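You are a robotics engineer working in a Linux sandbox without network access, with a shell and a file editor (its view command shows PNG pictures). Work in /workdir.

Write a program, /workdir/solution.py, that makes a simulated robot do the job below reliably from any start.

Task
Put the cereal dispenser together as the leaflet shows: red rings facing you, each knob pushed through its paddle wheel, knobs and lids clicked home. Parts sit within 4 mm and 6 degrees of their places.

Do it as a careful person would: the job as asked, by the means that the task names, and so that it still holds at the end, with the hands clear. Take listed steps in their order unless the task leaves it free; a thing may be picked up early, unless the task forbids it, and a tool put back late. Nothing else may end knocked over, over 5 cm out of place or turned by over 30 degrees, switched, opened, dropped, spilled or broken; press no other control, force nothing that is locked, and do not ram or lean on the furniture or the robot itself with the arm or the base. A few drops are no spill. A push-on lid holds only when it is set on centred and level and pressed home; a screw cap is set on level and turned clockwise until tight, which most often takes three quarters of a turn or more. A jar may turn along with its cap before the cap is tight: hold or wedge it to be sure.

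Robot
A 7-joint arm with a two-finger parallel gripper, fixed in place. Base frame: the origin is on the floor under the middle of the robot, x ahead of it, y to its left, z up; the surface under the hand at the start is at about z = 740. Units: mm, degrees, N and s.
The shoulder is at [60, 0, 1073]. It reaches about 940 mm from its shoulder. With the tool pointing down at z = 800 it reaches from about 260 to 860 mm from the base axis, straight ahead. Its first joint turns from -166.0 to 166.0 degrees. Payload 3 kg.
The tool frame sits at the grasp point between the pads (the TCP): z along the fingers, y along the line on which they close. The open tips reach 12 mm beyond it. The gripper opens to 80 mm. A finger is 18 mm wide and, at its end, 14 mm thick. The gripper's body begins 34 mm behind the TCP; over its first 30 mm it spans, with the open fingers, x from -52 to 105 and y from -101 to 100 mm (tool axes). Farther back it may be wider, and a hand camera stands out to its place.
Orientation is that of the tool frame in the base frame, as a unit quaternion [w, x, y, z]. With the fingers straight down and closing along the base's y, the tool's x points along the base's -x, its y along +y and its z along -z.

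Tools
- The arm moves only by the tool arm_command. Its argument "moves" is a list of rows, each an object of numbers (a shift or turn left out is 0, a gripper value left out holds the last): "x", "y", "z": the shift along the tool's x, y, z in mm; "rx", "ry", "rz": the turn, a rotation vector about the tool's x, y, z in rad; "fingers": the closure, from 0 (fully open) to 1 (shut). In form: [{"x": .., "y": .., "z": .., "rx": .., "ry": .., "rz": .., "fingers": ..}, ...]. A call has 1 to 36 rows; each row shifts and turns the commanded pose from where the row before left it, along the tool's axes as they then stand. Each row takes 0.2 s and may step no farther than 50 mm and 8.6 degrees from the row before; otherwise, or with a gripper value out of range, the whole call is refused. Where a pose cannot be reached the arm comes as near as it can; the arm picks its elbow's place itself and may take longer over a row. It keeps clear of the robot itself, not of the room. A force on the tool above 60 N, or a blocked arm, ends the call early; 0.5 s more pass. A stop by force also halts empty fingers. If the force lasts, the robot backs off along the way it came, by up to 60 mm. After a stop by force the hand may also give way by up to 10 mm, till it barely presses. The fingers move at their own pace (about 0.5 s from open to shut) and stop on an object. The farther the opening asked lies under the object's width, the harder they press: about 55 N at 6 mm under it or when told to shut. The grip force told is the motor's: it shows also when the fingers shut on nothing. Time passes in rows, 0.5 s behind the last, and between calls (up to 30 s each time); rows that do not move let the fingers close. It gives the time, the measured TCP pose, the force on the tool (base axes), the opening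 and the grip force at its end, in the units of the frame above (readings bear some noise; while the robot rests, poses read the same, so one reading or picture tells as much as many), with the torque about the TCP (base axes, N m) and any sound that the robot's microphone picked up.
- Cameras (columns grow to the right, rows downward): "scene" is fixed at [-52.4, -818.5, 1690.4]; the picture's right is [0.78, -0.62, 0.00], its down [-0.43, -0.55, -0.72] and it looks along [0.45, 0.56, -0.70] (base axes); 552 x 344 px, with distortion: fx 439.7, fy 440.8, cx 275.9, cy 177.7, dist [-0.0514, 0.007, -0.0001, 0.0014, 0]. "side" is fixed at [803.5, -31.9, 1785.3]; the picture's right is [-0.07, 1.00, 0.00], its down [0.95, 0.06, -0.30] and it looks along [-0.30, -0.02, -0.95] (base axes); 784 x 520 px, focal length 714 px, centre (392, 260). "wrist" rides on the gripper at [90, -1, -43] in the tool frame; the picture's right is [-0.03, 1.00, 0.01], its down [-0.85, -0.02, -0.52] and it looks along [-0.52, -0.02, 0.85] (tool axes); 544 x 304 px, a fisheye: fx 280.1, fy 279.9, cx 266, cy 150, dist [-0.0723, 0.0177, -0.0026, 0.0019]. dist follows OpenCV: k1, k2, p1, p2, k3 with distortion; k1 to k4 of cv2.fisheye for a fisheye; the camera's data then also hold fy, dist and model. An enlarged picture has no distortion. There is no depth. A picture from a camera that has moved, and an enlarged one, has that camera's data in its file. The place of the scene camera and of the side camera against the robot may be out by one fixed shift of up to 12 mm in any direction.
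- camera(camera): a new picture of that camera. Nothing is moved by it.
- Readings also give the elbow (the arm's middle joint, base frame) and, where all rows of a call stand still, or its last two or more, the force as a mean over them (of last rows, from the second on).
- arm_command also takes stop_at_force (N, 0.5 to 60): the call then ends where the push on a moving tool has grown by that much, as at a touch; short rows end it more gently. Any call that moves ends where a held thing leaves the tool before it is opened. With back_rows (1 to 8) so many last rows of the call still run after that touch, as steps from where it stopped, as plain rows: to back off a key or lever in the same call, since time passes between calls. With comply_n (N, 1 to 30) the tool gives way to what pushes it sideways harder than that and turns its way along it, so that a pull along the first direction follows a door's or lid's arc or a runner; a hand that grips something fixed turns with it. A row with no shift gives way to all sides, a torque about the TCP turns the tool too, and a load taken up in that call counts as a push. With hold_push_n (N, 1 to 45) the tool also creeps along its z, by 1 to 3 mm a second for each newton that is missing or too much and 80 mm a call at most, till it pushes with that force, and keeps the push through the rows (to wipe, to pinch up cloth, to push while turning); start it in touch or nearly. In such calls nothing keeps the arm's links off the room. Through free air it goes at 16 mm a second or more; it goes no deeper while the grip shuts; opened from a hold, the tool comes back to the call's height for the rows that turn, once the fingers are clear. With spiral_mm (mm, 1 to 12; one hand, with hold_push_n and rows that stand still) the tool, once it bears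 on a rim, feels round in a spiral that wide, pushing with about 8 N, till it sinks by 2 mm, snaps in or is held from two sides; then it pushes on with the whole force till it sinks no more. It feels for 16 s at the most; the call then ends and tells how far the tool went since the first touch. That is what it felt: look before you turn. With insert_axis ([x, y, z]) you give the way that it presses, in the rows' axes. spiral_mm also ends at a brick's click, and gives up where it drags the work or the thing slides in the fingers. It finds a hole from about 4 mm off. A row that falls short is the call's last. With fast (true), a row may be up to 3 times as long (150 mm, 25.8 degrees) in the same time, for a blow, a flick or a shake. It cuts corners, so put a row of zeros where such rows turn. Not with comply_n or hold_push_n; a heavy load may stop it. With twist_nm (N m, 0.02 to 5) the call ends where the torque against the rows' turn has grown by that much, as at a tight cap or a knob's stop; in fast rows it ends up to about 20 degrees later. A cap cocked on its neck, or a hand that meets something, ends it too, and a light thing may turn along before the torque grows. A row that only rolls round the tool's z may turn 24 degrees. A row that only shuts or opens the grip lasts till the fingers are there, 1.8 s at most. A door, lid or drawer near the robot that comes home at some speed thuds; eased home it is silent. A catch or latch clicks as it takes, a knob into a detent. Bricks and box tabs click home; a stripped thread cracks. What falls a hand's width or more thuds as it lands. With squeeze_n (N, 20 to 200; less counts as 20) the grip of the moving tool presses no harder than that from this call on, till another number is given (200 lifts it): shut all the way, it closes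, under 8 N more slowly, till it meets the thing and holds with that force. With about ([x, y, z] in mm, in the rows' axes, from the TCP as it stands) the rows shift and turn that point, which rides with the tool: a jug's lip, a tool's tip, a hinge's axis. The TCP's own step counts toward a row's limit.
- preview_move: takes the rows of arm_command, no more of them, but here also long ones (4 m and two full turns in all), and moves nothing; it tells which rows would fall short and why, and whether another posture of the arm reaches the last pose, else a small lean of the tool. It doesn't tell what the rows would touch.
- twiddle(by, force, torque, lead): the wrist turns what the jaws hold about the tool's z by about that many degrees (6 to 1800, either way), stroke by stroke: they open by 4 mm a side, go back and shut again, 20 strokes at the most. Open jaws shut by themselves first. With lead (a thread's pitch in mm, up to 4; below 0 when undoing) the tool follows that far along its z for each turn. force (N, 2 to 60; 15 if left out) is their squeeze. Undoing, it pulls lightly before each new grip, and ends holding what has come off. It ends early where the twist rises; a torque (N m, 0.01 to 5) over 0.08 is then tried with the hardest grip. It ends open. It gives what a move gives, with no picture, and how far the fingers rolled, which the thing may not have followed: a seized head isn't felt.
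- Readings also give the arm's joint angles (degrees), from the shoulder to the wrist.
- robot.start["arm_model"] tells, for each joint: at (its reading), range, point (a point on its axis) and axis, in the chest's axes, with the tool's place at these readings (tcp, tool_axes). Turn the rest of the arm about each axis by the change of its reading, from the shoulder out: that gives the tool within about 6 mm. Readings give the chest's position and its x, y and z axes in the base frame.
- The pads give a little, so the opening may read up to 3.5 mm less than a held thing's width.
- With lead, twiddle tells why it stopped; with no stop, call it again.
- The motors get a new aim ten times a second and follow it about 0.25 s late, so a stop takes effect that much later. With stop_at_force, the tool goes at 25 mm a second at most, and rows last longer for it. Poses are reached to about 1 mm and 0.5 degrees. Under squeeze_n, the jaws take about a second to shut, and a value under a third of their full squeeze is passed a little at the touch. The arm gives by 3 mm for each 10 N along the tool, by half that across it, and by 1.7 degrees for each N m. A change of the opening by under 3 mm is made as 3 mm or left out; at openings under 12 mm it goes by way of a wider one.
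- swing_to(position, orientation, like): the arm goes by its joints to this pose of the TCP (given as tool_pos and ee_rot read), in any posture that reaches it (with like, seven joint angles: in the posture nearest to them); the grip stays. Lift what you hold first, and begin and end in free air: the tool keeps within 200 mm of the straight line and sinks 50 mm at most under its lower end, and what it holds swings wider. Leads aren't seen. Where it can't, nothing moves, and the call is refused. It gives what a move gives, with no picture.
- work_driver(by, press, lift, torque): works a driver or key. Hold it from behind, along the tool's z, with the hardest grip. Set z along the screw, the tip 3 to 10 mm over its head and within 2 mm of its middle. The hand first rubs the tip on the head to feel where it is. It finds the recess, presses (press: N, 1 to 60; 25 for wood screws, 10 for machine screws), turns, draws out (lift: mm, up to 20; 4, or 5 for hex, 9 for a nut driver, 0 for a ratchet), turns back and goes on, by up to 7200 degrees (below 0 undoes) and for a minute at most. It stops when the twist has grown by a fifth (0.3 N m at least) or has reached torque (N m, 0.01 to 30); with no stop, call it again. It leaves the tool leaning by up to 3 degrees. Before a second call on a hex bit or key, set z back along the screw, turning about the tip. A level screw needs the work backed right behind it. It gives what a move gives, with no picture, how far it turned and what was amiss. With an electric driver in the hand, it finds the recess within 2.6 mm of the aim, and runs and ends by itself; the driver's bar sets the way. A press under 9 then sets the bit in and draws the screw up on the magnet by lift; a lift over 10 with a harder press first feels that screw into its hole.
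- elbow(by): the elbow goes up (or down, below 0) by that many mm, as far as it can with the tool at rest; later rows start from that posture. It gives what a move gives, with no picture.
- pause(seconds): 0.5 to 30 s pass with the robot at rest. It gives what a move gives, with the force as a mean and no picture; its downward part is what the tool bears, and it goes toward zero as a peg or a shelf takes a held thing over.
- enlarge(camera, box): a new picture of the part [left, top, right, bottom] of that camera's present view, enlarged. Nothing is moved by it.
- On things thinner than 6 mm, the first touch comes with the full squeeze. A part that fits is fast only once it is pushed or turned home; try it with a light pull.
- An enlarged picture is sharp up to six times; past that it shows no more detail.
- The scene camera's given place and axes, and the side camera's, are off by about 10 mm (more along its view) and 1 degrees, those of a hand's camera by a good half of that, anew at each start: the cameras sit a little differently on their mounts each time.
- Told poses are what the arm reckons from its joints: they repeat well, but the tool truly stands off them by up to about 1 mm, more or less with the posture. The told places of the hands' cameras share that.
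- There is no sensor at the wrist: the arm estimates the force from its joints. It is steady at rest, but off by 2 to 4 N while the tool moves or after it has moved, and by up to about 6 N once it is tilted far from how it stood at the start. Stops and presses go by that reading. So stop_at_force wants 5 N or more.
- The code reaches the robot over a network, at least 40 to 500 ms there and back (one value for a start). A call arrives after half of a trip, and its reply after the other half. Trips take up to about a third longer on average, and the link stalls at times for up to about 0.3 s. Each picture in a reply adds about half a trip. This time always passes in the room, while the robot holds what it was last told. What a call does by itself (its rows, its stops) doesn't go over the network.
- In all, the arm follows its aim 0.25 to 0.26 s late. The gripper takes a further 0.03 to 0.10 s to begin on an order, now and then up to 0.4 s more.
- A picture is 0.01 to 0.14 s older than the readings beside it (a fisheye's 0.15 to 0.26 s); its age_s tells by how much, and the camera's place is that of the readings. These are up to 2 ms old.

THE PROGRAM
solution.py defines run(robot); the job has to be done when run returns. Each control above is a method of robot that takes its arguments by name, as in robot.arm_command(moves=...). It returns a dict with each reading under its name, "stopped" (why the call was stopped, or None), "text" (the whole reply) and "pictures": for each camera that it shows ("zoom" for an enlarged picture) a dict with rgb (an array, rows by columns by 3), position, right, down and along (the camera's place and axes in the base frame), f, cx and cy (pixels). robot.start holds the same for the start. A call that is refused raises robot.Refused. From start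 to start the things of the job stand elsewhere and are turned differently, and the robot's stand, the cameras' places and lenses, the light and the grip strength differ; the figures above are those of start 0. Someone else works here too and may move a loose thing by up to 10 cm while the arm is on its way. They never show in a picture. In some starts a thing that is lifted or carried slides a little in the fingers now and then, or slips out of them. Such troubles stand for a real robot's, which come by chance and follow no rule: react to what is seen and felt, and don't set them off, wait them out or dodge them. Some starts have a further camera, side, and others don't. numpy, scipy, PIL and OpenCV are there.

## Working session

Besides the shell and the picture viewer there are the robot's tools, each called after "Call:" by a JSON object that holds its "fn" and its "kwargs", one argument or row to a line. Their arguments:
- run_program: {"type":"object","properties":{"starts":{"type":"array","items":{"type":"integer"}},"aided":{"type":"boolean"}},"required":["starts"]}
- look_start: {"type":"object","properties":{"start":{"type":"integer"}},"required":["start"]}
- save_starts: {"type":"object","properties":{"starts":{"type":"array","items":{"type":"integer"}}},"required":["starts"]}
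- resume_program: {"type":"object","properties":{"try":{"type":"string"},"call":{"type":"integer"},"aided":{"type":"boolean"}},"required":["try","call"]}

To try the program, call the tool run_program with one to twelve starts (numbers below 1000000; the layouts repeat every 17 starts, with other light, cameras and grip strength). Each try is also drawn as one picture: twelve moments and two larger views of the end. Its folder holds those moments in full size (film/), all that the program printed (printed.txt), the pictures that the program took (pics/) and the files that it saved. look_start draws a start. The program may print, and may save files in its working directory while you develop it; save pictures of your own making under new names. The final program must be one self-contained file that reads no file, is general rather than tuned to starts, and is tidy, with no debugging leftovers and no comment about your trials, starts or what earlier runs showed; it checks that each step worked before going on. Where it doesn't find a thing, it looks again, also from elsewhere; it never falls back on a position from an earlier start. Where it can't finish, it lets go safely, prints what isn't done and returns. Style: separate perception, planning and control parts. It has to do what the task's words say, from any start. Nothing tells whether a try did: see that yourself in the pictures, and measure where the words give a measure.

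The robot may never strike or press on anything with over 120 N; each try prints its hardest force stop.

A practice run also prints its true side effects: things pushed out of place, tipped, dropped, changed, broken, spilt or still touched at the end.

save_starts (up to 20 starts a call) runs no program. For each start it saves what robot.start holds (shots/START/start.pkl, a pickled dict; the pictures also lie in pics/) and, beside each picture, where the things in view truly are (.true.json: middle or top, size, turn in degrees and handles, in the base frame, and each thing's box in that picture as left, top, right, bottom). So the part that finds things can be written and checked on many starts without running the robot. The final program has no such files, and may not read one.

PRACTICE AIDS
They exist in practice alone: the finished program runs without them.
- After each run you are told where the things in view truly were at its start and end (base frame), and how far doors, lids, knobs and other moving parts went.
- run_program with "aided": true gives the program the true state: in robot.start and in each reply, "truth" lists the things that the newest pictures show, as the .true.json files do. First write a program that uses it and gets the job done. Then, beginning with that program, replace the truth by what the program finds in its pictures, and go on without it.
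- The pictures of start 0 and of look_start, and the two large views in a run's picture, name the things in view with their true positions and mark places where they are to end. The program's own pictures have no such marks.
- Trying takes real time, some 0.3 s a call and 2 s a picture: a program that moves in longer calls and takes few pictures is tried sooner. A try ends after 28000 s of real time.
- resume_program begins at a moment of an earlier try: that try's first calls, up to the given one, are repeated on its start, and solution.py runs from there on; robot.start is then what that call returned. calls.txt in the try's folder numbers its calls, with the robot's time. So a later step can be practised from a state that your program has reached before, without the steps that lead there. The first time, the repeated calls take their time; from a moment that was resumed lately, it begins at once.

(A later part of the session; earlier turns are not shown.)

Call:
{"fn": "run_program", "kwargs": {
  "starts": [0,1,2,3,4,5,6,7,8],
  "aided": true
}}

```text
start 0: the program ran to its end; ended at 47 s after 43 calls; force stops 0; side effects: none; picture: runs/008_start0/film.png
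truly, at the start (base frame, mm): dispenser stand middle [599.0, -103.0, 798.0], turned -96.0 degrees; crumb tray middle [417.0, -48.0, 749.0], turned 81.0 degrees; chute middle [417.0, 179.0, 770.0], turned -95.0 degrees; paddle wheel middle [549.0, 245.0, 770.0], turned 87.0 degrees; clear hopper middle [658.0, 156.0, 808.0], turned -23.0 degrees; chute middle [461.0, 256.0, 770.0], turned -74.0 degrees; paddle wheel middle [544.0, 165.0, 770.0], turned 87.0 degrees; clear hopper middle [669.0, 302.0, 808.0], turned 43.0 degrees; wing knob middle [389.0, -242.0, 748.0], turned -118.0 degrees; square lid middle [595.0, -339.0, 757.0], turned -96.0 degrees; wing knob middle [317.0, -316.0, 748.0], turned -92.0 degrees; square lid middle [425.0, -343.0, 757.0], turned -105.0 degrees; wheel rest middle [547.0, 205.0, 746.0], turned -93.0 degrees
truly, at the end (base frame, mm): dispenser stand middle [599.0, -103.0, 798.0], turned -96.0 degrees; crumb tray middle [417.0, -48.0, 749.0], turned 81.0 degrees; chute middle [417.0, 179.0, 770.0], turned -95.0 degrees; paddle wheel middle [549.0, 245.0, 770.0], turned 87.0 degrees; clear hopper middle [658.0, 156.0, 808.0], turned -23.0 degrees; chute middle [461.0, 256.0, 770.0], turned -74.0 degrees; paddle wheel middle [544.0, 165.0, 770.0], turned 87.0 degrees; clear hopper middle [669.0, 302.0, 808.0], turned 43.0 degrees; wing knob middle [389.0, -242.0, 748.0], turned -118.0 degrees; square lid middle [595.0, -339.0, 757.0], turned -96.0 degrees; wing knob middle [317.0, -316.0, 748.0], turned -92.0 degrees; square lid middle [425.0, -343.0, 757.0], turned -105.0 degrees; leaflet middle [817.0, -271.0, 868.0], turned -94.0 degrees; wheel rest middle [547.0, 205.0, 746.0], turned -93.0 degrees
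[-28. -24.   0. 132.  -1.  86.  -3.] [ 1. -0. -1. -0. -0. -0.  0.]
[  6. -25.  -0. 133.   0.  86.   1.] [-0.  0.  0.  0.  0.  0. -0.]
[ 40. -23.  -0. 131.   1.  86.   5.] [ 0. -0. -0.  0. -0. -0. -0.]
[16. 31.  0. 71.  0. 98.  1.] [ 0.  0. -0. -0.  0.  0. -0.]
[-10.  31.  -0.  71.  -0.  98.  -1.] [ 0. -0. -0.  0.  0. -0. -0.]
[-36.  33.  -0.  67.  -1.  99.  -3.] [ 1.  0. -1. -0.  0.  0. -0.]
[  0.  -4.   0. 136. -11.  45.  73.] [-7.  0.  7. -0.  1. -0. -1.]
[-11. -28.  -0. 155.   0.  43.  -1.] [ 0. -0. -0.  0. -0. -0.  0.]
[-16.   3.  -0. 126.  -2.  52. -80.] [ 3.  0. -3. -0.  0.  0. -0.]
[ -11.    4.   -0.  124.   -2.   43. -170.] [-2.  0.  2. -0. -0. -0.  0.]

start 1: the program ran to its end; ended at 35 s after 34 calls; force stops 0; side effects: none; picture: runs/008_start1/film.png
truly, at the start (base frame, mm): dispenser stand middle [699.0, 112.0, 799.0], turned -76.0 degrees; crumb tray middle [506.0, 79.0, 753.0], turned -94.0 degrees; chute middle [515.0, 244.0, 773.0], turned -113.0 degrees; paddle wheel middle [549.0, 393.0, 773.0], turned 86.0 degrees; clear hopper middle [896.0, 205.0, 808.0], turned -143.0 degrees; chute middle [463.0, 412.0, 773.0], turned -105.0 degrees; paddle wheel middle [545.0, 318.0, 773.0], turned 86.0 degrees; clear hopper middle [682.0, 434.0, 808.0], turned 83.0 degrees; wing knob middle [448.0, -68.0, 752.0], turned -92.0 degrees; square lid middle [689.0, -116.0, 761.0], turned 150.0 degrees; wing knob middle [512.0, -130.0, 752.0], turned -99.0 degrees; square lid middle [577.0, -239.0, 761.0], turned -171.0 degrees; wheel rest middle [547.0, 355.0, 751.0], turned -94.0 degrees
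truly, at the end (base frame, mm): dispenser stand middle [699.0, 112.0, 799.0], turned -76.0 degrees; crumb tray middle [506.0, 79.0, 753.0], turned -94.0 degrees; chute middle [515.0, 244.0, 773.0], turned -113.0 degrees; paddle wheel middle [549.0, 393.0, 773.0], turned 86.0 degrees; clear hopper middle [896.0, 205.0, 808.0], turned -143.0 degrees; chute middle [463.0, 412.0, 773.0], turned -105.0 degrees; paddle wheel middle [545.0, 318.0, 773.0], turned 86.0 degrees; clear hopper middle [682.0, 434.0, 808.0], turned 83.0 degrees; wing knob middle [448.0, -68.0, 752.0], turned -92.0 degrees; square lid middle [689.0, -116.0, 761.0], turned 150.0 degrees; wing knob middle [512.0, -130.0, 752.0], turned -99.0 degrees; square lid middle [577.0, -239.0, 761.0], turned -171.0 degrees; leaflet middle [898.0, -204.0, 878.0], turned -95.0 degrees; wheel rest middle [547.0, 355.0, 751.0], turned -94.0 degrees
[-27. -21.   0. 129.  -1.  93.  -2.] [ 1.  0. -1.  0. -0.  0.  0.]
[  7. -22.  -0. 130.   1.  93.   2.] [-0.  0.  0.  0.  0.  0. -0.]
[ 40. -20.  -0. 128.   2.  93.   5.] [-1.  0.  1. -0.  0.  0. -0.]
no ik [ 569.62886777  371.37979616 1150.        ] 33.103064016411636 12
no ik [ 671.43563629  107.58339237 1150.        ] 9.103064016411636 12
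no ik [ 657.1450835  -174.81515733 1150.        ] -14.896935983588364 12
[ 19.  14.  -0. 113.  -1.  53.  65.] [ 0. -0. -0.  0. -0. -0.  0.]
[ 11.  -7.   0. 134.  -0.  50.   2.] [ 2. -0. -2.  0. -0. -0.  0.]
[  7.  19.  -0. 104. -10.  59. -72.] [ 1. -0. -1.  0.  0. -0. -1.]
[   9.   20.   -0.  106.   -5.   37. -167.] [-3.  0.  3. -0. -1.  0.  1.]

start 2: the program ran to its end; ended at 62 s after 43 calls; force stops 0; side effects: none; picture: runs/008_start2/film.png
truly, at the start (base frame, mm): dispenser stand middle [522.0, 242.0, 798.0], turned -83.0 degrees; crumb tray middle [356.0, 185.0, 746.0], turned -75.0 degrees; chute middle [314.0, 401.0, 768.0], turned -46.0 degrees; paddle wheel middle [410.0, 512.0, 768.0], turned 104.0 degrees; clear hopper middle [528.0, 498.0, 808.0], turned -2.0 degrees; chute middle [272.0, 537.0, 768.0], turned -119.0 degrees; paddle wheel middle [430.0, 429.0, 768.0], turned 104.0 degrees; clear hopper middle [555.0, 626.0, 808.0], turned 8.0 degrees; wing knob middle [412.0, 38.0, 744.0], turned -35.0 degrees; square lid middle [569.0, 31.0, 754.0], turned -91.0 degrees; wing knob middle [409.0, -62.0, 744.0], turned -85.0 degrees; square lid middle [524.0, -145.0, 754.0], turned -113.0 degrees; wheel rest middle [420.0, 471.0, 743.0], turned -76.0 degrees
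truly, at the end (base frame, mm): dispenser stand middle [522.0, 242.0, 798.0], turned -83.0 degrees; crumb tray middle [356.0, 185.0, 746.0], turned -75.0 degrees; chute middle [314.0, 401.0, 768.0], turned -46.0 degrees; paddle wheel middle [410.0, 512.0, 768.0], turned 104.0 degrees; clear hopper middle [528.0, 498.0, 808.0], turned -2.0 degrees; chute middle [272.0, 537.0, 768.0], turned -119.0 degrees; paddle wheel middle [430.0, 429.0, 768.0], turned 104.0 degrees; clear hopper middle [555.0, 626.0, 808.0], turned 8.0 degrees; wing knob middle [412.0, 38.0, 744.0], turned -35.0 degrees; square lid middle [569.0, 31.0, 754.0], turned -91.0 degrees; wing knob middle [409.0, -62.0, 744.0], turned -85.0 degrees; square lid middle [524.0, -145.0, 754.0], turned -113.0 degrees; leaflet middle [815.0, 174.0, 876.0], turned -75.0 degrees; wheel rest middle [420.0, 471.0, 743.0], turned -76.0 degrees
[-28. -22.   0. 131.  -1.  91.  -3.] [ 1.  0. -1. -0. -0.  0.  0.]
[  6. -23.  -0. 132.   0.  91.   1.] [-0. -0.  0.  0. -0. -0. -0.]
[ 40. -21.  -0. 130.   2.  91.   5.] [-2.  0.  1. -0.  0.  0. -0.]
[ 53.  31.   0.  72.   2. 103.   4.] [-2.  0.  3. -0. -1.  0.  1.]
[ 27.  27.   0.  78.   1. 101.   2.] [-1. -0.  1.  0. -0. -0.  0.]
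[  1.  26.   0.  80.   0. 100.   0.] [ 0. -0. -0.  0.  0. -0. -0.]
[ 39.  -6.   0. 139.  -3.  46.  71.] [-2.  0.  2. -0.  0.  0. -0.]
[ 30. -31.   0. 157.  -0.  50.   5.] [-1.  0.  1. -0.  0.  0. -0.]
[ 22.  -1.   0. 132. -10.  51. -71.] [ 0.  0. -0. -0.  0.  0. -0.]
[  27.    1.   -0.  132.   -6.   31. -163.] [-2. -0.  2. -0. -0.  0. -0.]

start 3: the program ran to its end; ended at 36 s after 34 calls; force stops 0; side effects: none; picture: runs/008_start3/film.png
truly, at the start (base frame, mm): dispenser stand middle [745.0, -10.0, 800.0], turned 76.0 degrees; crumb tray middle [574.0, 90.0, 751.0], turned -83.0 degrees; chute middle [508.0, 280.0, 773.0], turned -85.0 degrees; paddle wheel middle [680.0, 363.0, 773.0], turned 103.0 degrees; clear hopper middle [884.0, 381.0, 810.0], turned 92.0 degrees; chute middle [587.0, 455.0, 773.0], turned -113.0 degrees; paddle wheel middle [698.0, 285.0, 773.0], turned 103.0 degrees; clear hopper middle [754.0, 470.0, 810.0], turned 110.0 degrees; wing knob middle [540.0, -87.0, 750.0], turned -105.0 degrees; square lid middle [718.0, -282.0, 759.0], turned 37.0 degrees; wing knob middle [554.0, -171.0, 750.0], turned -109.0 degrees; square lid middle [448.0, -233.0, 759.0], turned 172.0 degrees; wheel rest middle [689.0, 324.0, 749.0], turned -77.0 degrees
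truly, at the end (base frame, mm): dispenser stand middle [745.0, -10.0, 800.0], turned 76.0 degrees; crumb tray middle [574.0, 90.0, 751.0], turned -83.0 degrees; chute middle [508.0, 280.0, 773.0], turned -85.0 degrees; paddle wheel middle [680.0, 363.0, 773.0], turned 103.0 degrees; clear hopper middle [884.0, 381.0, 810.0], turned 92.0 degrees; chute middle [587.0, 455.0, 773.0], turned -113.0 degrees; paddle wheel middle [698.0, 285.0, 773.0], turned 103.0 degrees; clear hopper middle [754.0, 470.0, 810.0], turned 110.0 degrees; wing knob middle [540.0, -87.0, 750.0], turned -105.0 degrees; square lid middle [718.0, -282.0, 759.0], turned 37.0 degrees; wing knob middle [554.0, -171.0, 750.0], turned -109.0 degrees; square lid middle [448.0, -233.0, 759.0], turned 172.0 degrees; leaflet middle [954.0, -168.0, 875.0], turned -94.0 degrees; wheel rest middle [689.0, 324.0, 749.0], turned -77.0 degrees
[-28. -22.   0. 131.  -1.  89.  -3.] [ 1.  0. -1. -0. -0.  0.  0.]
[  6. -23.  -0. 132.   0.  89.   1.] [-0. -0.  0.  0. -0. -0.  0.]
[ 40. -21.  -0. 130.   2.  89.   5.] [-1.  0.  1. -0.  0.  0. -0.]
no ik [ 624.86711747  268.21835416 1150.        ] 23.230975317421958 12
no ik [ 679.93874977   -9.12669463 1150.        ] -0.7690246825780402 12
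no ik [ 617.4427952 -284.893655  1150.       ] -24.769024682578042 12
[  8.  19.  -0. 106.  -5.  53.  66.] [ 0.  0. -0. -0.  0.  0. -0.]
[ -0.  -2.   0. 129.  -0.  47.   0.] [-0. -0.  0.  0.  0. -0. -0.]
[ -4.  25.  -0.  94.  -6.  61. -76.] [-1.  0.  1. -0.  0.  0. -0.]
[  -1.   27.   -0.   94.   -3.   46. -169.] [-2.  0.  2. -0. -1.  0.  0.]

start 4: the program ran to its end; ended at 40 s after 34 calls; force stops 0; side effects: none; picture: runs/008_start4/film.png
truly, at the start (base frame, mm): dispenser stand middle [694.0, 72.0, 804.0], turned -75.0 degrees; crumb tray middle [513.0, 31.0, 757.0], turned -62.0 degrees; chute middle [426.0, 266.0, 778.0], turned -79.0 degrees; paddle wheel middle [567.0, 344.0, 778.0], turned 82.0 degrees; clear hopper middle [834.0, 345.0, 814.0], turned 40.0 degrees; chute middle [560.0, 453.0, 778.0], turned -36.0 degrees; paddle wheel middle [561.0, 267.0, 778.0], turned 82.0 degrees; clear hopper middle [697.0, 453.0, 814.0], turned -154.0 degrees; wing knob middle [489.0, -129.0, 756.0], turned -72.0 degrees; square lid middle [759.0, -235.0, 765.0], turned -62.0 degrees; wing knob middle [545.0, -262.0, 756.0], turned -95.0 degrees; square lid middle [602.0, -171.0, 765.0], turned -105.0 degrees; thumb nut middle [598.0, -368.0, 757.0], turned -106.0 degrees; thumb nut middle [532.0, -409.0, 757.0], turned -89.0 degrees
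truly, at the end (base frame, mm): dispenser stand middle [694.0, 72.0, 804.0], turned -75.0 degrees; crumb tray middle [513.0, 31.0, 757.0], turned -62.0 degrees; chute middle [426.0, 266.0, 778.0], turned -79.0 degrees; paddle wheel middle [567.0, 344.0, 778.0], turned 82.0 degrees; clear hopper middle [834.0, 345.0, 814.0], turned 40.0 degrees; chute middle [560.0, 453.0, 778.0], turned -36.0 degrees; paddle wheel middle [561.0, 267.0, 778.0], turned 82.0 degrees; clear hopper middle [697.0, 453.0, 814.0], turned -154.0 degrees; wing knob middle [489.0, -129.0, 756.0], turned -72.0 degrees; square lid middle [759.0, -235.0, 765.0], turned -62.0 degrees; wing knob middle [545.0, -262.0, 756.0], turned -95.0 degrees; square lid middle [602.0, -171.0, 765.0], turned -105.0 degrees; leaflet middle [949.0, -64.0, 882.0], turned -84.0 degrees; wheel rest middle [567.0, 306.0, 755.0], turned -98.0 degrees
[-29. -22.   0. 131.  -1.  91.  -4.] [ 1. -0. -1.  0. -0. -0.  0.]
[  5. -24.  -0. 132.   0.  91.   0.] [-0. -0.  0.  0.  0. -0. -0.]
[ 39. -22.  -0. 130.   1.  90.   4.] [-1.  0.  1. -0.  0.  0. -0.]
no ik [ 589.35342793  339.20869239 1150.        ] 29.923040861440793 12
no ik [ 676.36975187   70.17092527 1150.        ] 5.923040861440794 12
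no ik [ 646.43560109 -211.00003232 1150.        ] -18.076959138559207 12
[ 16.  10.  -0. 118.  -4.  51.  67.] [ 0. -0. -0.  0. -0. -0.  0.]
[  6. -11.   0. 138.  -0.  48.   0.] [ 1. -0. -1.  0. -0. -0. -0.]
[  2.  18.  -0. 104.  -8.  59. -75.] [ 1. -0. -1.  0.  1. -0. -1.]
[   7.   19.   -0.  106.   -4.   41. -167.] [-2. -0.  3.  0. -1. -0.  1.]

start 5: the program ran to its end; ended at 51 s after 40 calls; force stops 0; side effects: none; picture: runs/008_start5/film.png
truly, at the start (base frame, mm): dispenser stand middle [624.0, 184.0, 798.0], turned -90.0 degrees; crumb tray middle [369.0, 113.0, 747.0], turned -76.0 degrees; chute middle [304.0, 290.0, 769.0], turned -50.0 degrees; paddle wheel middle [408.0, 449.0, 769.0], turned 81.0 degrees; clear hopper middle [525.0, 412.0, 809.0], turned -94.0 degrees; chute middle [274.0, 451.0, 769.0], turned -58.0 degrees; paddle wheel middle [395.0, 366.0, 769.0], turned 81.0 degrees; clear hopper middle [648.0, 411.0, 809.0], turned 4.0 degrees; wing knob middle [374.0, -68.0, 746.0], turned -106.0 degrees; square lid middle [662.0, -55.0, 756.0], turned -162.0 degrees; wing knob middle [468.0, -211.0, 746.0], turned -79.0 degrees; square lid middle [623.0, -204.0, 756.0], turned -174.0 degrees; leaflet middle [875.0, 11.0, 870.0], turned -80.0 degrees; thumb nut middle [483.0, -302.0, 747.0], turned -95.0 degrees
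truly, at the end (base frame, mm): dispenser stand middle [624.0, 184.0, 798.0], turned -90.0 degrees; crumb tray middle [369.0, 113.0, 747.0], turned -76.0 degrees; chute middle [304.0, 290.0, 769.0], turned -50.0 degrees; paddle wheel middle [408.0, 449.0, 769.0], turned 81.0 degrees; clear hopper middle [525.0, 412.0, 809.0], turned -94.0 degrees; chute middle [274.0, 451.0, 769.0], turned -58.0 degrees; paddle wheel middle [395.0, 366.0, 769.0], turned 81.0 degrees; clear hopper middle [648.0, 411.0, 809.0], turned 4.0 degrees; wing knob middle [374.0, -68.0, 746.0], turned -106.0 degrees; square lid middle [662.0, -55.0, 756.0], turned -162.0 degrees; wing knob middle [468.0, -211.0, 746.0], turned -79.0 degrees; square lid middle [623.0, -204.0, 756.0], turned -174.0 degrees; leaflet middle [875.0, 11.0, 870.0], turned -80.0 degrees; wheel rest middle [402.0, 408.0, 745.0], turned -99.0 degrees
[-29. -23.   0. 130.  -1.  92.  -3.] [ 1. -0. -1.  0. -0. -0.  1.]
[  6. -24.  -0. 131.   0.  92.   0.] [-0. -0.  0.  0.  0. -0. -0.]
[ 39. -22.  -0. 129.   1.  92.   4.] [-1. -0.  1.  0.  0. -0. -0.]
no ik [ 510.43695834  434.86621493 1150.        ] 40.429301451533405 12
[ 18.  51.   0.  37.   1. 117.   1.] [ 1.  1. -1. -1.  1.  0. -0.]
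[ -8.  49.  -0.  40.  -0. 116.  -1.] [-0.  0.  0. -1. -0.  0. -0.]
[ 28.   4.  -0. 127.  -3.  48.  69.] [-6. -0.  6.  0. -1. -0.  0.]
[ 18. -18.   0. 146.  -0.  48.   2.] [-1. -0.  0.  0.  0. -0. -1.]
[ 13.  10.  -0. 116.  -9.  55. -73.] [ 4.  0. -4. -0.  1.  0. -1.]
[  18.   12.   -0.  116.   -5.   37. -165.] [-4.  0.  4. -0. -1.  0.  1.]

start 6: the program ran to its end; ended at 43 s after 34 calls; force stops 0; side effects: none; picture: runs/008_start6/film.png
truly, at the start (base frame, mm): dispenser stand middle [701.0, -6.0, 788.0], turned -99.0 degrees; crumb tray middle [521.0, 13.0, 743.0], turned -72.0 degrees; chute middle [498.0, 170.0, 763.0], turned -74.0 degrees; paddle wheel middle [600.0, 409.0, 763.0], turned 102.0 degrees; clear hopper middle [866.0, 278.0, 798.0], turned -139.0 degrees; chute middle [484.0, 317.0, 763.0], turned -91.0 degrees; paddle wheel middle [609.0, 334.0, 763.0], turned 99.0 degrees; clear hopper middle [698.0, 351.0, 798.0], turned 102.0 degrees; wing knob middle [466.0, -126.0, 742.0], turned -79.0 degrees; square lid middle [702.0, -242.0, 750.0], turned 125.0 degrees; wing knob middle [459.0, -241.0, 742.0], turned -67.0 degrees; square lid middle [592.0, -194.0, 750.0], turned 167.0 degrees; wheel rest middle [608.0, 372.0, 741.0], turned -78.0 degrees
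truly, at the end (base frame, mm): dispenser stand middle [701.0, -6.0, 788.0], turned -99.0 degrees; crumb tray middle [521.0, 13.0, 743.0], turned -72.0 degrees; chute middle [498.0, 170.0, 763.0], turned -74.0 degrees; paddle wheel middle [600.0, 409.0, 763.0], turned 102.0 degrees; clear hopper middle [866.0, 278.0, 798.0], turned -139.0 degrees; chute middle [484.0, 317.0, 763.0], turned -91.0 degrees; paddle wheel middle [609.0, 334.0, 763.0], turned 99.0 degrees; clear hopper middle [698.0, 351.0, 798.0], turned 102.0 degrees; wing knob middle [466.0, -126.0, 742.0], turned -79.0 degrees; square lid middle [702.0, -242.0, 750.0], turned 125.0 degrees; wing knob middle [459.0, -241.0, 742.0], turned -67.0 degrees; square lid middle [592.0, -194.0, 750.0], turned 167.0 degrees; leaflet middle [952.0, -71.0, 868.0], turned -99.0 degrees
[-28. -22.   0. 130.  -1.  89.  -3.] [ 1.  0. -1. -0. -0.  0.  0.]
[  6. -23.  -0. 131.   0.  90.   1.] [-0. -0.  0. -0.  0.  0.  0.]
[ 40. -21.  -0. 129.   1.  89.   4.] [-1. -0.  1.  0.  0. -0. -0.]
no ik [ 623.55538251  271.25391231 1150.        ] 23.50960587378237 12
no ik [ 679.97509299   -5.82004359 1150.        ] -0.4903941262176292 12
no ik [ 618.82093252 -281.88766109 1150.        ] -24.49039412621763 12
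[  8.  12.  -0. 118.  -6.  49.  67.] [ 1.  0. -1. -0.  0. -0. -0.]
[ -1.  -9.  -0. 138.   0.  44.  -0.] [ 4. -0. -4.  0. -1. -0.  1.]
[ -4.  19.  -0. 105.  -6.  57. -76.] [-2.  0.  2. -0. -1.  0.  0.]
[  -1.   19.   -0.  106.   -3.   41. -168.] [-3. -0.  3.  0. -2. -0.  1.]

start 7: the program ran to its end; ended at 41 s after 34 calls; force stops 0; side effects: none; picture: runs/008_start7/film.png
truly, at the start (base frame, mm): dispenser stand middle [736.0, 99.0, 804.0], turned -107.0 degrees; crumb tray middle [542.0, 179.0, 753.0], turned -98.0 degrees; chute middle [546.0, 341.0, 775.0], turned -88.0 degrees; paddle wheel middle [727.0, 382.0, 775.0], turned 58.0 degrees; clear hopper middle [894.0, 298.0, 815.0], turned 8.0 degrees; chute middle [584.0, 488.0, 775.0], turned -96.0 degrees; paddle wheel middle [681.0, 310.0, 775.0], turned 58.0 degrees; clear hopper middle [798.0, 494.0, 815.0], turned 159.0 degrees; wing knob middle [517.0, -5.0, 752.0], turned -117.0 degrees; square lid middle [757.0, -226.0, 761.0], turned 165.0 degrees; wing knob middle [501.0, -131.0, 752.0], turned -97.0 degrees; square lid middle [634.0, -158.0, 761.0], turned -89.0 degrees
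truly, at the end (base frame, mm): dispenser stand middle [736.0, 99.0, 804.0], turned -107.0 degrees; crumb tray middle [542.0, 179.0, 753.0], turned -98.0 degrees; chute middle [546.0, 341.0, 775.0], turned -88.0 degrees; paddle wheel middle [727.0, 382.0, 775.0], turned 58.0 degrees; clear hopper middle [894.0, 298.0, 815.0], turned 8.0 degrees; chute middle [584.0, 488.0, 775.0], turned -96.0 degrees; paddle wheel middle [681.0, 310.0, 775.0], turned 58.0 degrees; clear hopper middle [798.0, 494.0, 815.0], turned 159.0 degrees; wing knob middle [517.0, -5.0, 752.0], turned -117.0 degrees; square lid middle [757.0, -226.0, 761.0], turned 165.0 degrees; wing knob middle [501.0, -131.0, 752.0], turned -97.0 degrees; square lid middle [634.0, -158.0, 761.0], turned -89.0 degrees; leaflet middle [976.0, -109.0, 885.0], turned -96.0 degrees; wheel rest middle [704.0, 346.0, 750.0], turned -122.0 degrees
[-29. -22.   0. 130.  -1.  92.  -3.] [ 1.  0. -1. -0. -0.  0.  0.]
[  6. -23.  -0. 131.   0.  92.   1.] [-0.  0.  0. -0.  0.  0. -0.]
[ 39. -21.  -0. 129.   1.  92.   4.] [-1. -0.  1. -0.  0.  0. -0.]
no ik [ 578.79512369  356.92604947 1150.        ] 31.660922493117983 12
no ik [ 673.93055934   90.65098556 1150.        ] 7.660922493117982 12
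no ik [ 652.53727881 -191.29845728 1150.        ] -16.339077506882017 12
[ 17.  18.  -0. 107.  -2.  55.  65.] [ 1.  0. -1. -0.  0.  0. -0.]
[  8.  -3.   0. 129.  -0.  50.   1.] [ 1. -0. -1.  0. -0.  0.  0.]
[  5.  26.  -0.  93.  -9.  63. -74.] [-2. -0.  2.  0. -1. -0.  1.]
[   8.   26.   -0.   95.   -4.   43. -167.] [-2. -0.  2.  0. -2. -0.  1.]

start 8: the program ran to its end; ended at 64 s after 43 calls; force stops 0; side effects: none; picture: runs/008_start8/film.png
truly, at the start (base frame, mm): dispenser stand middle [564.0, 233.0, 793.0], turned -81.0 degrees; crumb tray middle [381.0, 252.0, 741.0], turned -86.0 degrees; chute middle [273.0, 449.0, 764.0], turned -77.0 degrees; paddle wheel middle [395.0, 522.0, 764.0], turned 97.0 degrees; clear hopper middle [759.0, 535.0, 804.0], turned -175.0 degrees; chute middle [336.0, 637.0, 764.0], turned -81.0 degrees; paddle wheel middle [405.0, 437.0, 764.0], turned 97.0 degrees; clear hopper middle [526.0, 621.0, 804.0], turned -4.0 degrees; wing knob middle [403.0, 80.0, 740.0], turned -41.0 degrees; square lid middle [670.0, 3.0, 750.0], turned 98.0 degrees; wing knob middle [477.0, 11.0, 740.0], turned -63.0 degrees; square lid middle [532.0, -50.0, 750.0], turned -133.0 degrees; long roller middle [631.0, -227.0, 758.0], turned 98.0 degrees; thumb nut middle [429.0, -189.0, 741.0], turned -23.0 degrees; short roller middle [703.0, -202.0, 758.0], turned -75.0 degrees; flaker brush middle [682.0, -280.0, 792.0], turned -77.0 degrees
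truly, at the end (base frame, mm): dispenser stand middle [564.0, 233.0, 793.0], turned -81.0 degrees; crumb tray middle [381.0, 252.0, 741.0], turned -86.0 degrees; chute middle [273.0, 449.0, 764.0], turned -77.0 degrees; paddle wheel middle [395.0, 522.0, 764.0], turned 97.0 degrees; clear hopper middle [759.0, 535.0, 804.0], turned -175.0 degrees; chute middle [336.0, 637.0, 764.0], turned -81.0 degrees; paddle wheel middle [405.0, 437.0, 764.0], turned 97.0 degrees; clear hopper middle [526.0, 621.0, 804.0], turned -4.0 degrees; wing knob middle [403.0, 80.0, 740.0], turned -41.0 degrees; square lid middle [670.0, 3.0, 750.0], turned 98.0 degrees; wing knob middle [477.0, 11.0, 740.0], turned -63.0 degrees; square lid middle [532.0, -50.0, 750.0], turned -133.0 degrees; leaflet middle [864.0, 103.0, 873.0], turned -77.0 degrees; wheel rest middle [400.0, 479.0, 739.0], turned -83.0 degrees
[-28. -21.   0. 129.  -1.  92.  -3.] [ 1. -0. -1.  0. -0. -0.  0.]
[  6. -22.  -0. 130.   0.  93.   1.] [-0.  0.  0. -0.  0. -0. -0.]
[ 40. -20.  -0. 128.   2.  92.   5.] [-2. -0.  1.  0.  0. -0. -0.]
[ 50.  43.   0.  52.   2. 112.   4.] [-1. -0.  3.  1. -2. -1.  1.]
[ 24.  38.   0.  61.   1. 108.   2.] [ 0.  0. -0.  0.  0. -0.  0.]
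[ -1.  36.   0.  63.   0. 107.   0.] [-0. -0. -0.  1.  0. -1. -0.]
[ 35.  -0.   0. 133.  -2.  47.  69.] [-9. -0.  9.  0. -0. -0.  0.]
[ 26. -23.   0. 151.  -0.  49.   4.] [ 1.  0. -1. -0. -0.  0.  0.]
[ 21.   5.  -0. 125. -11.  53. -70.] [ 1.  0. -1. -0. -0.  0. -0.]
[  24.    5.   -0.  127.   -6.   31. -163.] [-6.  0.  6. -0. -1.  0.  1.]
```

```bash
cd /workdir; ls runs
```

```text
002_start4
003_start3
005_start0
006_start0
007_start0
008_start0
008_start1
008_start2
008_start3
008_start4
008_start5
008_start6
008_start7
008_start8
```

```bash
cd /workdir && ls . src dev runs && cat src/a_geometry.py src/b_shape.py src/c_parts.py
```

```text
.:
dev
mont.py
pics
runs
shots
solution.py
src
start0
v

dev:
b_shape_measure.py
base0.py
dump.py
measure.py
sift_ba.py
t_survey.py

runs:
002_start4
003_start3
005_start0
006_start0
007_start0
008_start0
008_start1
008_start2
008_start3
008_start4
008_start5
008_start6
008_start7
008_start8

src:
a_geometry.py
b_shape.py
c_parts.py
d_picture.py
e_fit.py
h_kinematics.py
k_arm.py
"""Puts the cereal dispenser together: stand, tray, chutes, paddle wheels, knobs, hoppers, lids.

The file has five parts: geometry and part models, perception, planning, control, and the job itself.
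Units are mm, degrees and N. A pose is a 4 x 4 matrix in the base frame unless its name says otherwise.
"""
from dataclasses import dataclass
from itertools import product

import cv2
import numpy as np
from numpy.linalg import inv, norm
from scipy.optimize import least_squares
from scipy.spatial.transform import Rotation

# ======================================================================================================
# Geometry
# ======================================================================================================

UP = np.array([0.0, 0.0, 1.0])


def pose(position=(0, 0, 0), axes=None):
    matrix = np.eye(4)
    matrix[:3, 3] = position
    if axes is not None:
        matrix[:3, :3] = axes
    return matrix


def shift(x=0.0, y=0.0, z=0.0):
    return pose((x, y, z))


def turn(axis, degrees):
    return pose(axes=Rotation.from_euler(axis, degrees, degrees=True).as_matrix())


def nudge(step):
    """The pose that shifts by step[:3] and turns by the rotation vector step[3:]."""
    return pose(step[:3], cv2.Rodrigues(np.radians(np.asarray(step[3:6], float)))[0])


def step_between(start, end):
    """The shift and rotation vector, in the axes of start, that lead to end."""
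    change = inv(start) @ end
    return np.r_[change[:3, 3], Rotation.from_matrix(change[:3, :3]).as_rotvec(degrees=True)]


def gap(one, other):
    """Distance and angle between two poses."""
    step = step_between(one, other)
    return norm(step[:3]), norm(step[3:])


def carry(matrix, points):
    return np.asarray(points, float) @ matrix[:3, :3].T + matrix[:3, 3]


def unit(vectors):
    return vectors / np.maximum(norm(vectors, axis=-1, keepdims=True), 1e-12)


def wrap(degrees, period=360.0):
    return (degrees + period / 2) % period - period / 2


def bearing(vector):
    return np.degrees(np.arctan2(vector[1], vector[0]))


def heading(matrix):
    return bearing(matrix[:3, 0])


def lean(matrix):
    return np.degrees(np.arccos(np.clip(matrix[2, 2], -1, 1)))


def upright(position, yaw):
    return pose(position) @ turn("z", yaw)


class Shape:
    """A body of flat faces, which tells where a camera sees its outline, creases and marks."""

    def __init__(self):
        self.triangles = np.zeros((0, 3, 3))
        self.edges = np.zeros((0, 4, 3))  # start, end and the normals of the two faces that meet there
        self.sharp = np.zeros(0, bool)

    def loft(self, rings, place=np.eye(4), creases=True):
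        """Adds the closed skin over rings of points that run anticlockwise, from the outside's bottom up."""
        rings = carry(place, np.array(rings))
        caps = [np.broadcast_to(ring.mean(0), ring.shape) for ring in (rings[0], rings[-1])]
        here = np.concatenate([[caps[0]], rings, [caps[1]]])
        ahead = np.roll(here, -1, axis=1)
        normals = unit(np.cross(ahead[1:] - here[:-1], here[1:] - ahead[:-1]))
        for corners in ((here[:-1], ahead[:-1], ahead[1:]), (here[:-1], ahead[1:], here[1:])):
            faces = np.stack(corners, 2).reshape(-1, 3, 3)
            area = norm(np.cross(faces[:, 1] - faces[:, 0], faces[:, 2] - faces[:, 0]), axis=1)
            self.triangles = np.concatenate([self.triangles, faces[area > 1e-6]])
        for sides in ((here[1:-1], ahead[1:-1], normals[:-1], normals[1:]),
                      (here[1:-2], here[2:-1], normals[1:-1], np.roll(normals, 1, axis=1)[1:-1])):
            edges = np.stack(sides, 2).reshape(-1, 4, 3)
            flatness = np.sum(edges[:, 2] * edges[:, 3], 1)
            bent = flatness < 0.9999
            self._add(edges[bent], (flatness[bent] < 0.6) & creases)
        return self

    def mark(self, ring, place=np.eye(4)):
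        """Adds a closed line drawn on a face; it shows from the side on which it runs anticlockwise."""
        ring = carry(place, ring)
        ahead = np.roll(ring, -1, axis=0)
        normal = np.broadcast_to(unit(np.cross(ring, ahead).sum(0)), ring.shape)
        self._add(np.stack([ring, ahead, normal, normal], 1), np.ones(len(ring), bool))
        return self

    def _add(self, edges, sharp):
        self.edges = np.concatenate([self.edges, edges])
        self.sharp = np.concatenate([self.sharp, sharp])

    def outline(self, eye, spacing):
        """Evenly spaced points on the edges that the eye sees, and the edges' directions there."""
        facing = np.einsum("ij,ikj->ik", eye - self.edges[:, 0], self.edges[:, 2:]) > 0
        shown = self.edges[(facing[:, 0] != facing[:, 1]) | self.sharp & facing.any(1)]
        spans = shown[:, 1] - shown[:, 0]
        ends = np.cumsum(norm(spans, axis=1))
        spots = np.arange(spacing / 2, ends[-1] if len(ends) else 0, spacing)
        which = np.searchsorted(ends, spots)
        directions = unit(spans[which])
        points = shown[which, 1] - (ends[which] - spots)[:, None] * directions
        seen = ~self.hides(eye, points)
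        return points[seen], directions[seen]

    def hides(self, eye, points):
        """Which of the points lie behind the body."""
        faces = self.triangles - eye
        faces = faces[np.linalg.det(faces) < -1e-6]
        if not len(faces) or not len(points):
            return np.zeros(len(points), bool)
        shares = (inv(faces.transpose(0, 2, 1)).reshape(-1, 3) @ (points - eye).T).reshape(len(faces), 3, -1)
        return ((shares.min(1) > -1e-9) & (shares.sum(1) > 1.002)).any(0)


def oblong(half_x, half_y, z, corner=0.0):
    """A level rectangle, with round corners if a radius is given."""
    signs = np.array([(1, 1), (-1, 1), (-1, -1), (1, -1)])
    angles = np.radians(90 * np.arange(4)[:, None] + (np.linspace(0, 90, 4) if corner else [0]))
    arcs = corner * np.stack([np.cos(angles), np.sin(angles)], -1)
    points = (signs[:, None] * (half_x - corner, half_y - corner) + arcs).reshape(-1, 2)
    return np.c_[points, np.full(len(points), z)]


def circle(radius, z, sides=32):
    angles = np.arange(sides) * 2 * np.pi / sides
    return np.c_[radius * np.cos(angles), radius * np.sin(angles), np.full(sides, z)]


def squares(*profile):
    return [oblong(half, half, z) for half, z in profile]


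def circles(*profile):
    return [circle(radius, z) for radius, z in profile]


def slab(half_x, half_y, bottom, top, corner=0.0):
    return [oblong(half_x, half_y, z, corner) for z in (bottom, top)]


def pillow(half_x, half_y, bottom, top, radius):
    """A box with all its edges rounded."""
    angles = np.radians([2, 30, 60, 90])
    lower = list(zip(radius * (1 - np.sin(angles)), radius * (1 - np.cos(angles))))
    profile = [(inset, bottom + rise) for inset, rise in lower] + [(inset, top - rise) for inset, rise in lower[::-1]]
    return [oblong(half_x - inset, half_y - inset, z, radius - inset) for inset, z in profile]


# ======================================================================================================
# The parts, at the kit's nominal size. In each part's frame z is up and x points to the dispenser's back.
# ======================================================================================================

ALONG_X = turn("y", 90)
RING = shift(z=47) @ turn("y", -90)
BRIGHT, DARK, RED, BLUE = (0.33, 0.33, 0.33), (-0.33, -0.33, -0.33), (1, -1, 0), (-1, 0, 1)


def stand_shape():
    shape = Shape().loft(pillow(77.5, 125, 0, 16, 5.5)).loft(slab(50, 96, 103, 115, 8.3), shift(18.6))
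    shape.loft(slab(10, 44.5, 16, 103, 2.5), shift(56.5), creases=False)
    for side in (-1, 1):
        shape.loft(pillow(55, 4, 14, 25, 2), shift(-10.5, side * 105.5))
        shape.mark(oblong(18.45, 18.45, 115), shift(2.55, side * 56))
    return shape


def tray_shape():
    profile = ((1, 0), (0, 1.5), (0, 17), (0.8, 18))
    return Shape().loft([oblong(55 - inset, 100 - inset, z, 4.5) for inset, z in profile], creases=False)


def chute_shape():
    shape = Shape().loft(squares((28, 20), (28, 60))).mark(oblong(23.9, 23.9, 60))
    return shape.loft(squares((16, 0), (18, 2), (18, 20)), creases=False)


def wheel_shape():
    shape = Shape().loft(circles((21, -20), (21, 20)), ALONG_X)
    shape.edges, shape.sharp = shape.edges[:0], shape.sharp[:0]  # the paddles stand at any angle: they only hide
    for end in (ALONG_X, inv(ALONG_X)):
        shape.loft(circles((22.45, 20), (22.45, 23)), end).mark(circle(6.4, 23), end)
    return shape


def knob_shape():
    shaft = circles((6, 10.7), (6, 19.1), (3.95, 19.1), (3.95, 65.9), (1.9, 69.5))
    return Shape().loft(pillow(10.75, 20.75, -7.8, 7.8, 3.75)).loft(shaft, ALONG_X)


def hopper_shape():
    profile = squares((32.2, 0), (32.2, 7.5), (26.5, 7.5), (26.5, 38.5), (42.8, 58), (42.8, 135.4))
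    return Shape().loft(profile, creases=False)


def lid_shape():
    plate = [oblong(half, half, z, 2) for half, z in ((44, 8), (44, 11.8), (41.9, 14))]
    shape = Shape().loft(plate, creases=False).loft(squares((37, 0), (39.5, 2.5), (39.5, 8)), creases=False)
    return shape.loft(circles((11.2, 14), (11.2, 32), (10.6, 33.4), (9.2, 34)), creases=False)


def finger_shape():
    """The pad and the tip of the finger on the tool's +y side, with the gripping face at y = 0."""
    return Shape().loft(slab(8.75, 5, -6.2, 9.1), shift(y=5))


@dataclass(eq=False)
class Kind:
    name: str
    shape: Shape
    boxes: list  # lowest and highest corner of each box that the part fills
    symmetry: int  # it looks the same after this turn about z
    resting: float  # the height of its origin over the table before it is used
    seat: tuple  # its origin in the stand's frame when assembled, on the left side
    tint: tuple  # weights of red, green and blue in which it stands out from the table; None for a mirror
    plan_height: float  # the height of its plan over the table
    plan: list  # rectangles that make up its plan: middle along x, half sizes, and 1 or -1 for a hole


STAND = Kind("stand", stand_shape(),
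             [((-78, -125, 0), (78, 125, 16)), ((46, -45, 16), (67, 45, 103)), ((-32, -96, 103), (69, 96, 115)),
              ((-66, -110, 16), (45, -101, 25)), ((-66, 101, 16), (45, 110, 25))],
             360, 0, (0, 0, 0), BLUE, 9, [(0, 77, 124, 1)])
TRAY = Kind("crumb tray", tray_shape(), [((-55, -100, 0), (55, 100, 18))],
            180, 0, (-10, 0, 16), None, 16, [(0, 54, 99, 1)])
CHUTE = Kind("chute", chute_shape(), [((-28, -28, 20), (28, 28, 60)), ((-18, -18, 0), (18, 18, 20))],
             90, 0, (2.55, 56, 95), BRIGHT, 60, [(0, 28.5, 28.5, 1), (0, 23.5, 23.5, -1)])
WHEEL = Kind("paddle wheel", wheel_shape(), [((-23, -22.5, -22.5), (23, 22.5, 22.5))],
             180, 30, (2.55, 56, 142), RED, 33, [(0, 24, 23, 1)])
KNOB = Kind("wing knob", knob_shape(), [((-11, -21, -8), (11, 21, 8)), ((11, -5, -5), (70, 5, 5))],
            360, 8, (-44.6, 56, 142), DARK, 8, [(0, 11.5, 21.5, 1), (41, 29, 4, -1)])
HOPPER = Kind("hopper", hopper_shape(), [((-43, -43, 45), (43, 43, 135)), ((-32, -32, 0), (32, 32, 45))],
              90, 0, (2.55, 56, 149), BRIGHT, 135, [(0, 43, 43, 1)])
LID = Kind("lid", lid_shape(), [((-44, -44, 0), (44, 44, 14)), ((-11, -11, 14), (11, 11, 34))],
           90, 0, (2.55, 56, 276), DARK, 10, [(0, 44, 44, 1)])
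KINDS = (STAND, TRAY, CHUTE, WHEEL, KNOB, HOPPER, LID)

FINGER = finger_shape()
FINGER_BULK = Shape().loft(slab(10, 8, -6, 10.5), shift(y=7.5)).loft(slab(12, 11, -40, -5), shift(y=18))


@dataclass(eq=False)
class Part:
    kind: Kind
    pose: np.ndarray
    side: int = None  # 1 or -1 once it sits on the left or right of the dispenser


class Scene:
    """What is known of the work: the table's height, the kit's size and where its parts are."""

    def __init__(self):
        self.table = 740.0
        self.scale = 1.0
        self.parts = []
        self.held = None
        self.in_hand = None  # the held part's pose in the tool's frame

    def sized(self, matrix):
        return matrix @ np.diag([self.scale] * 3 + [1])
```

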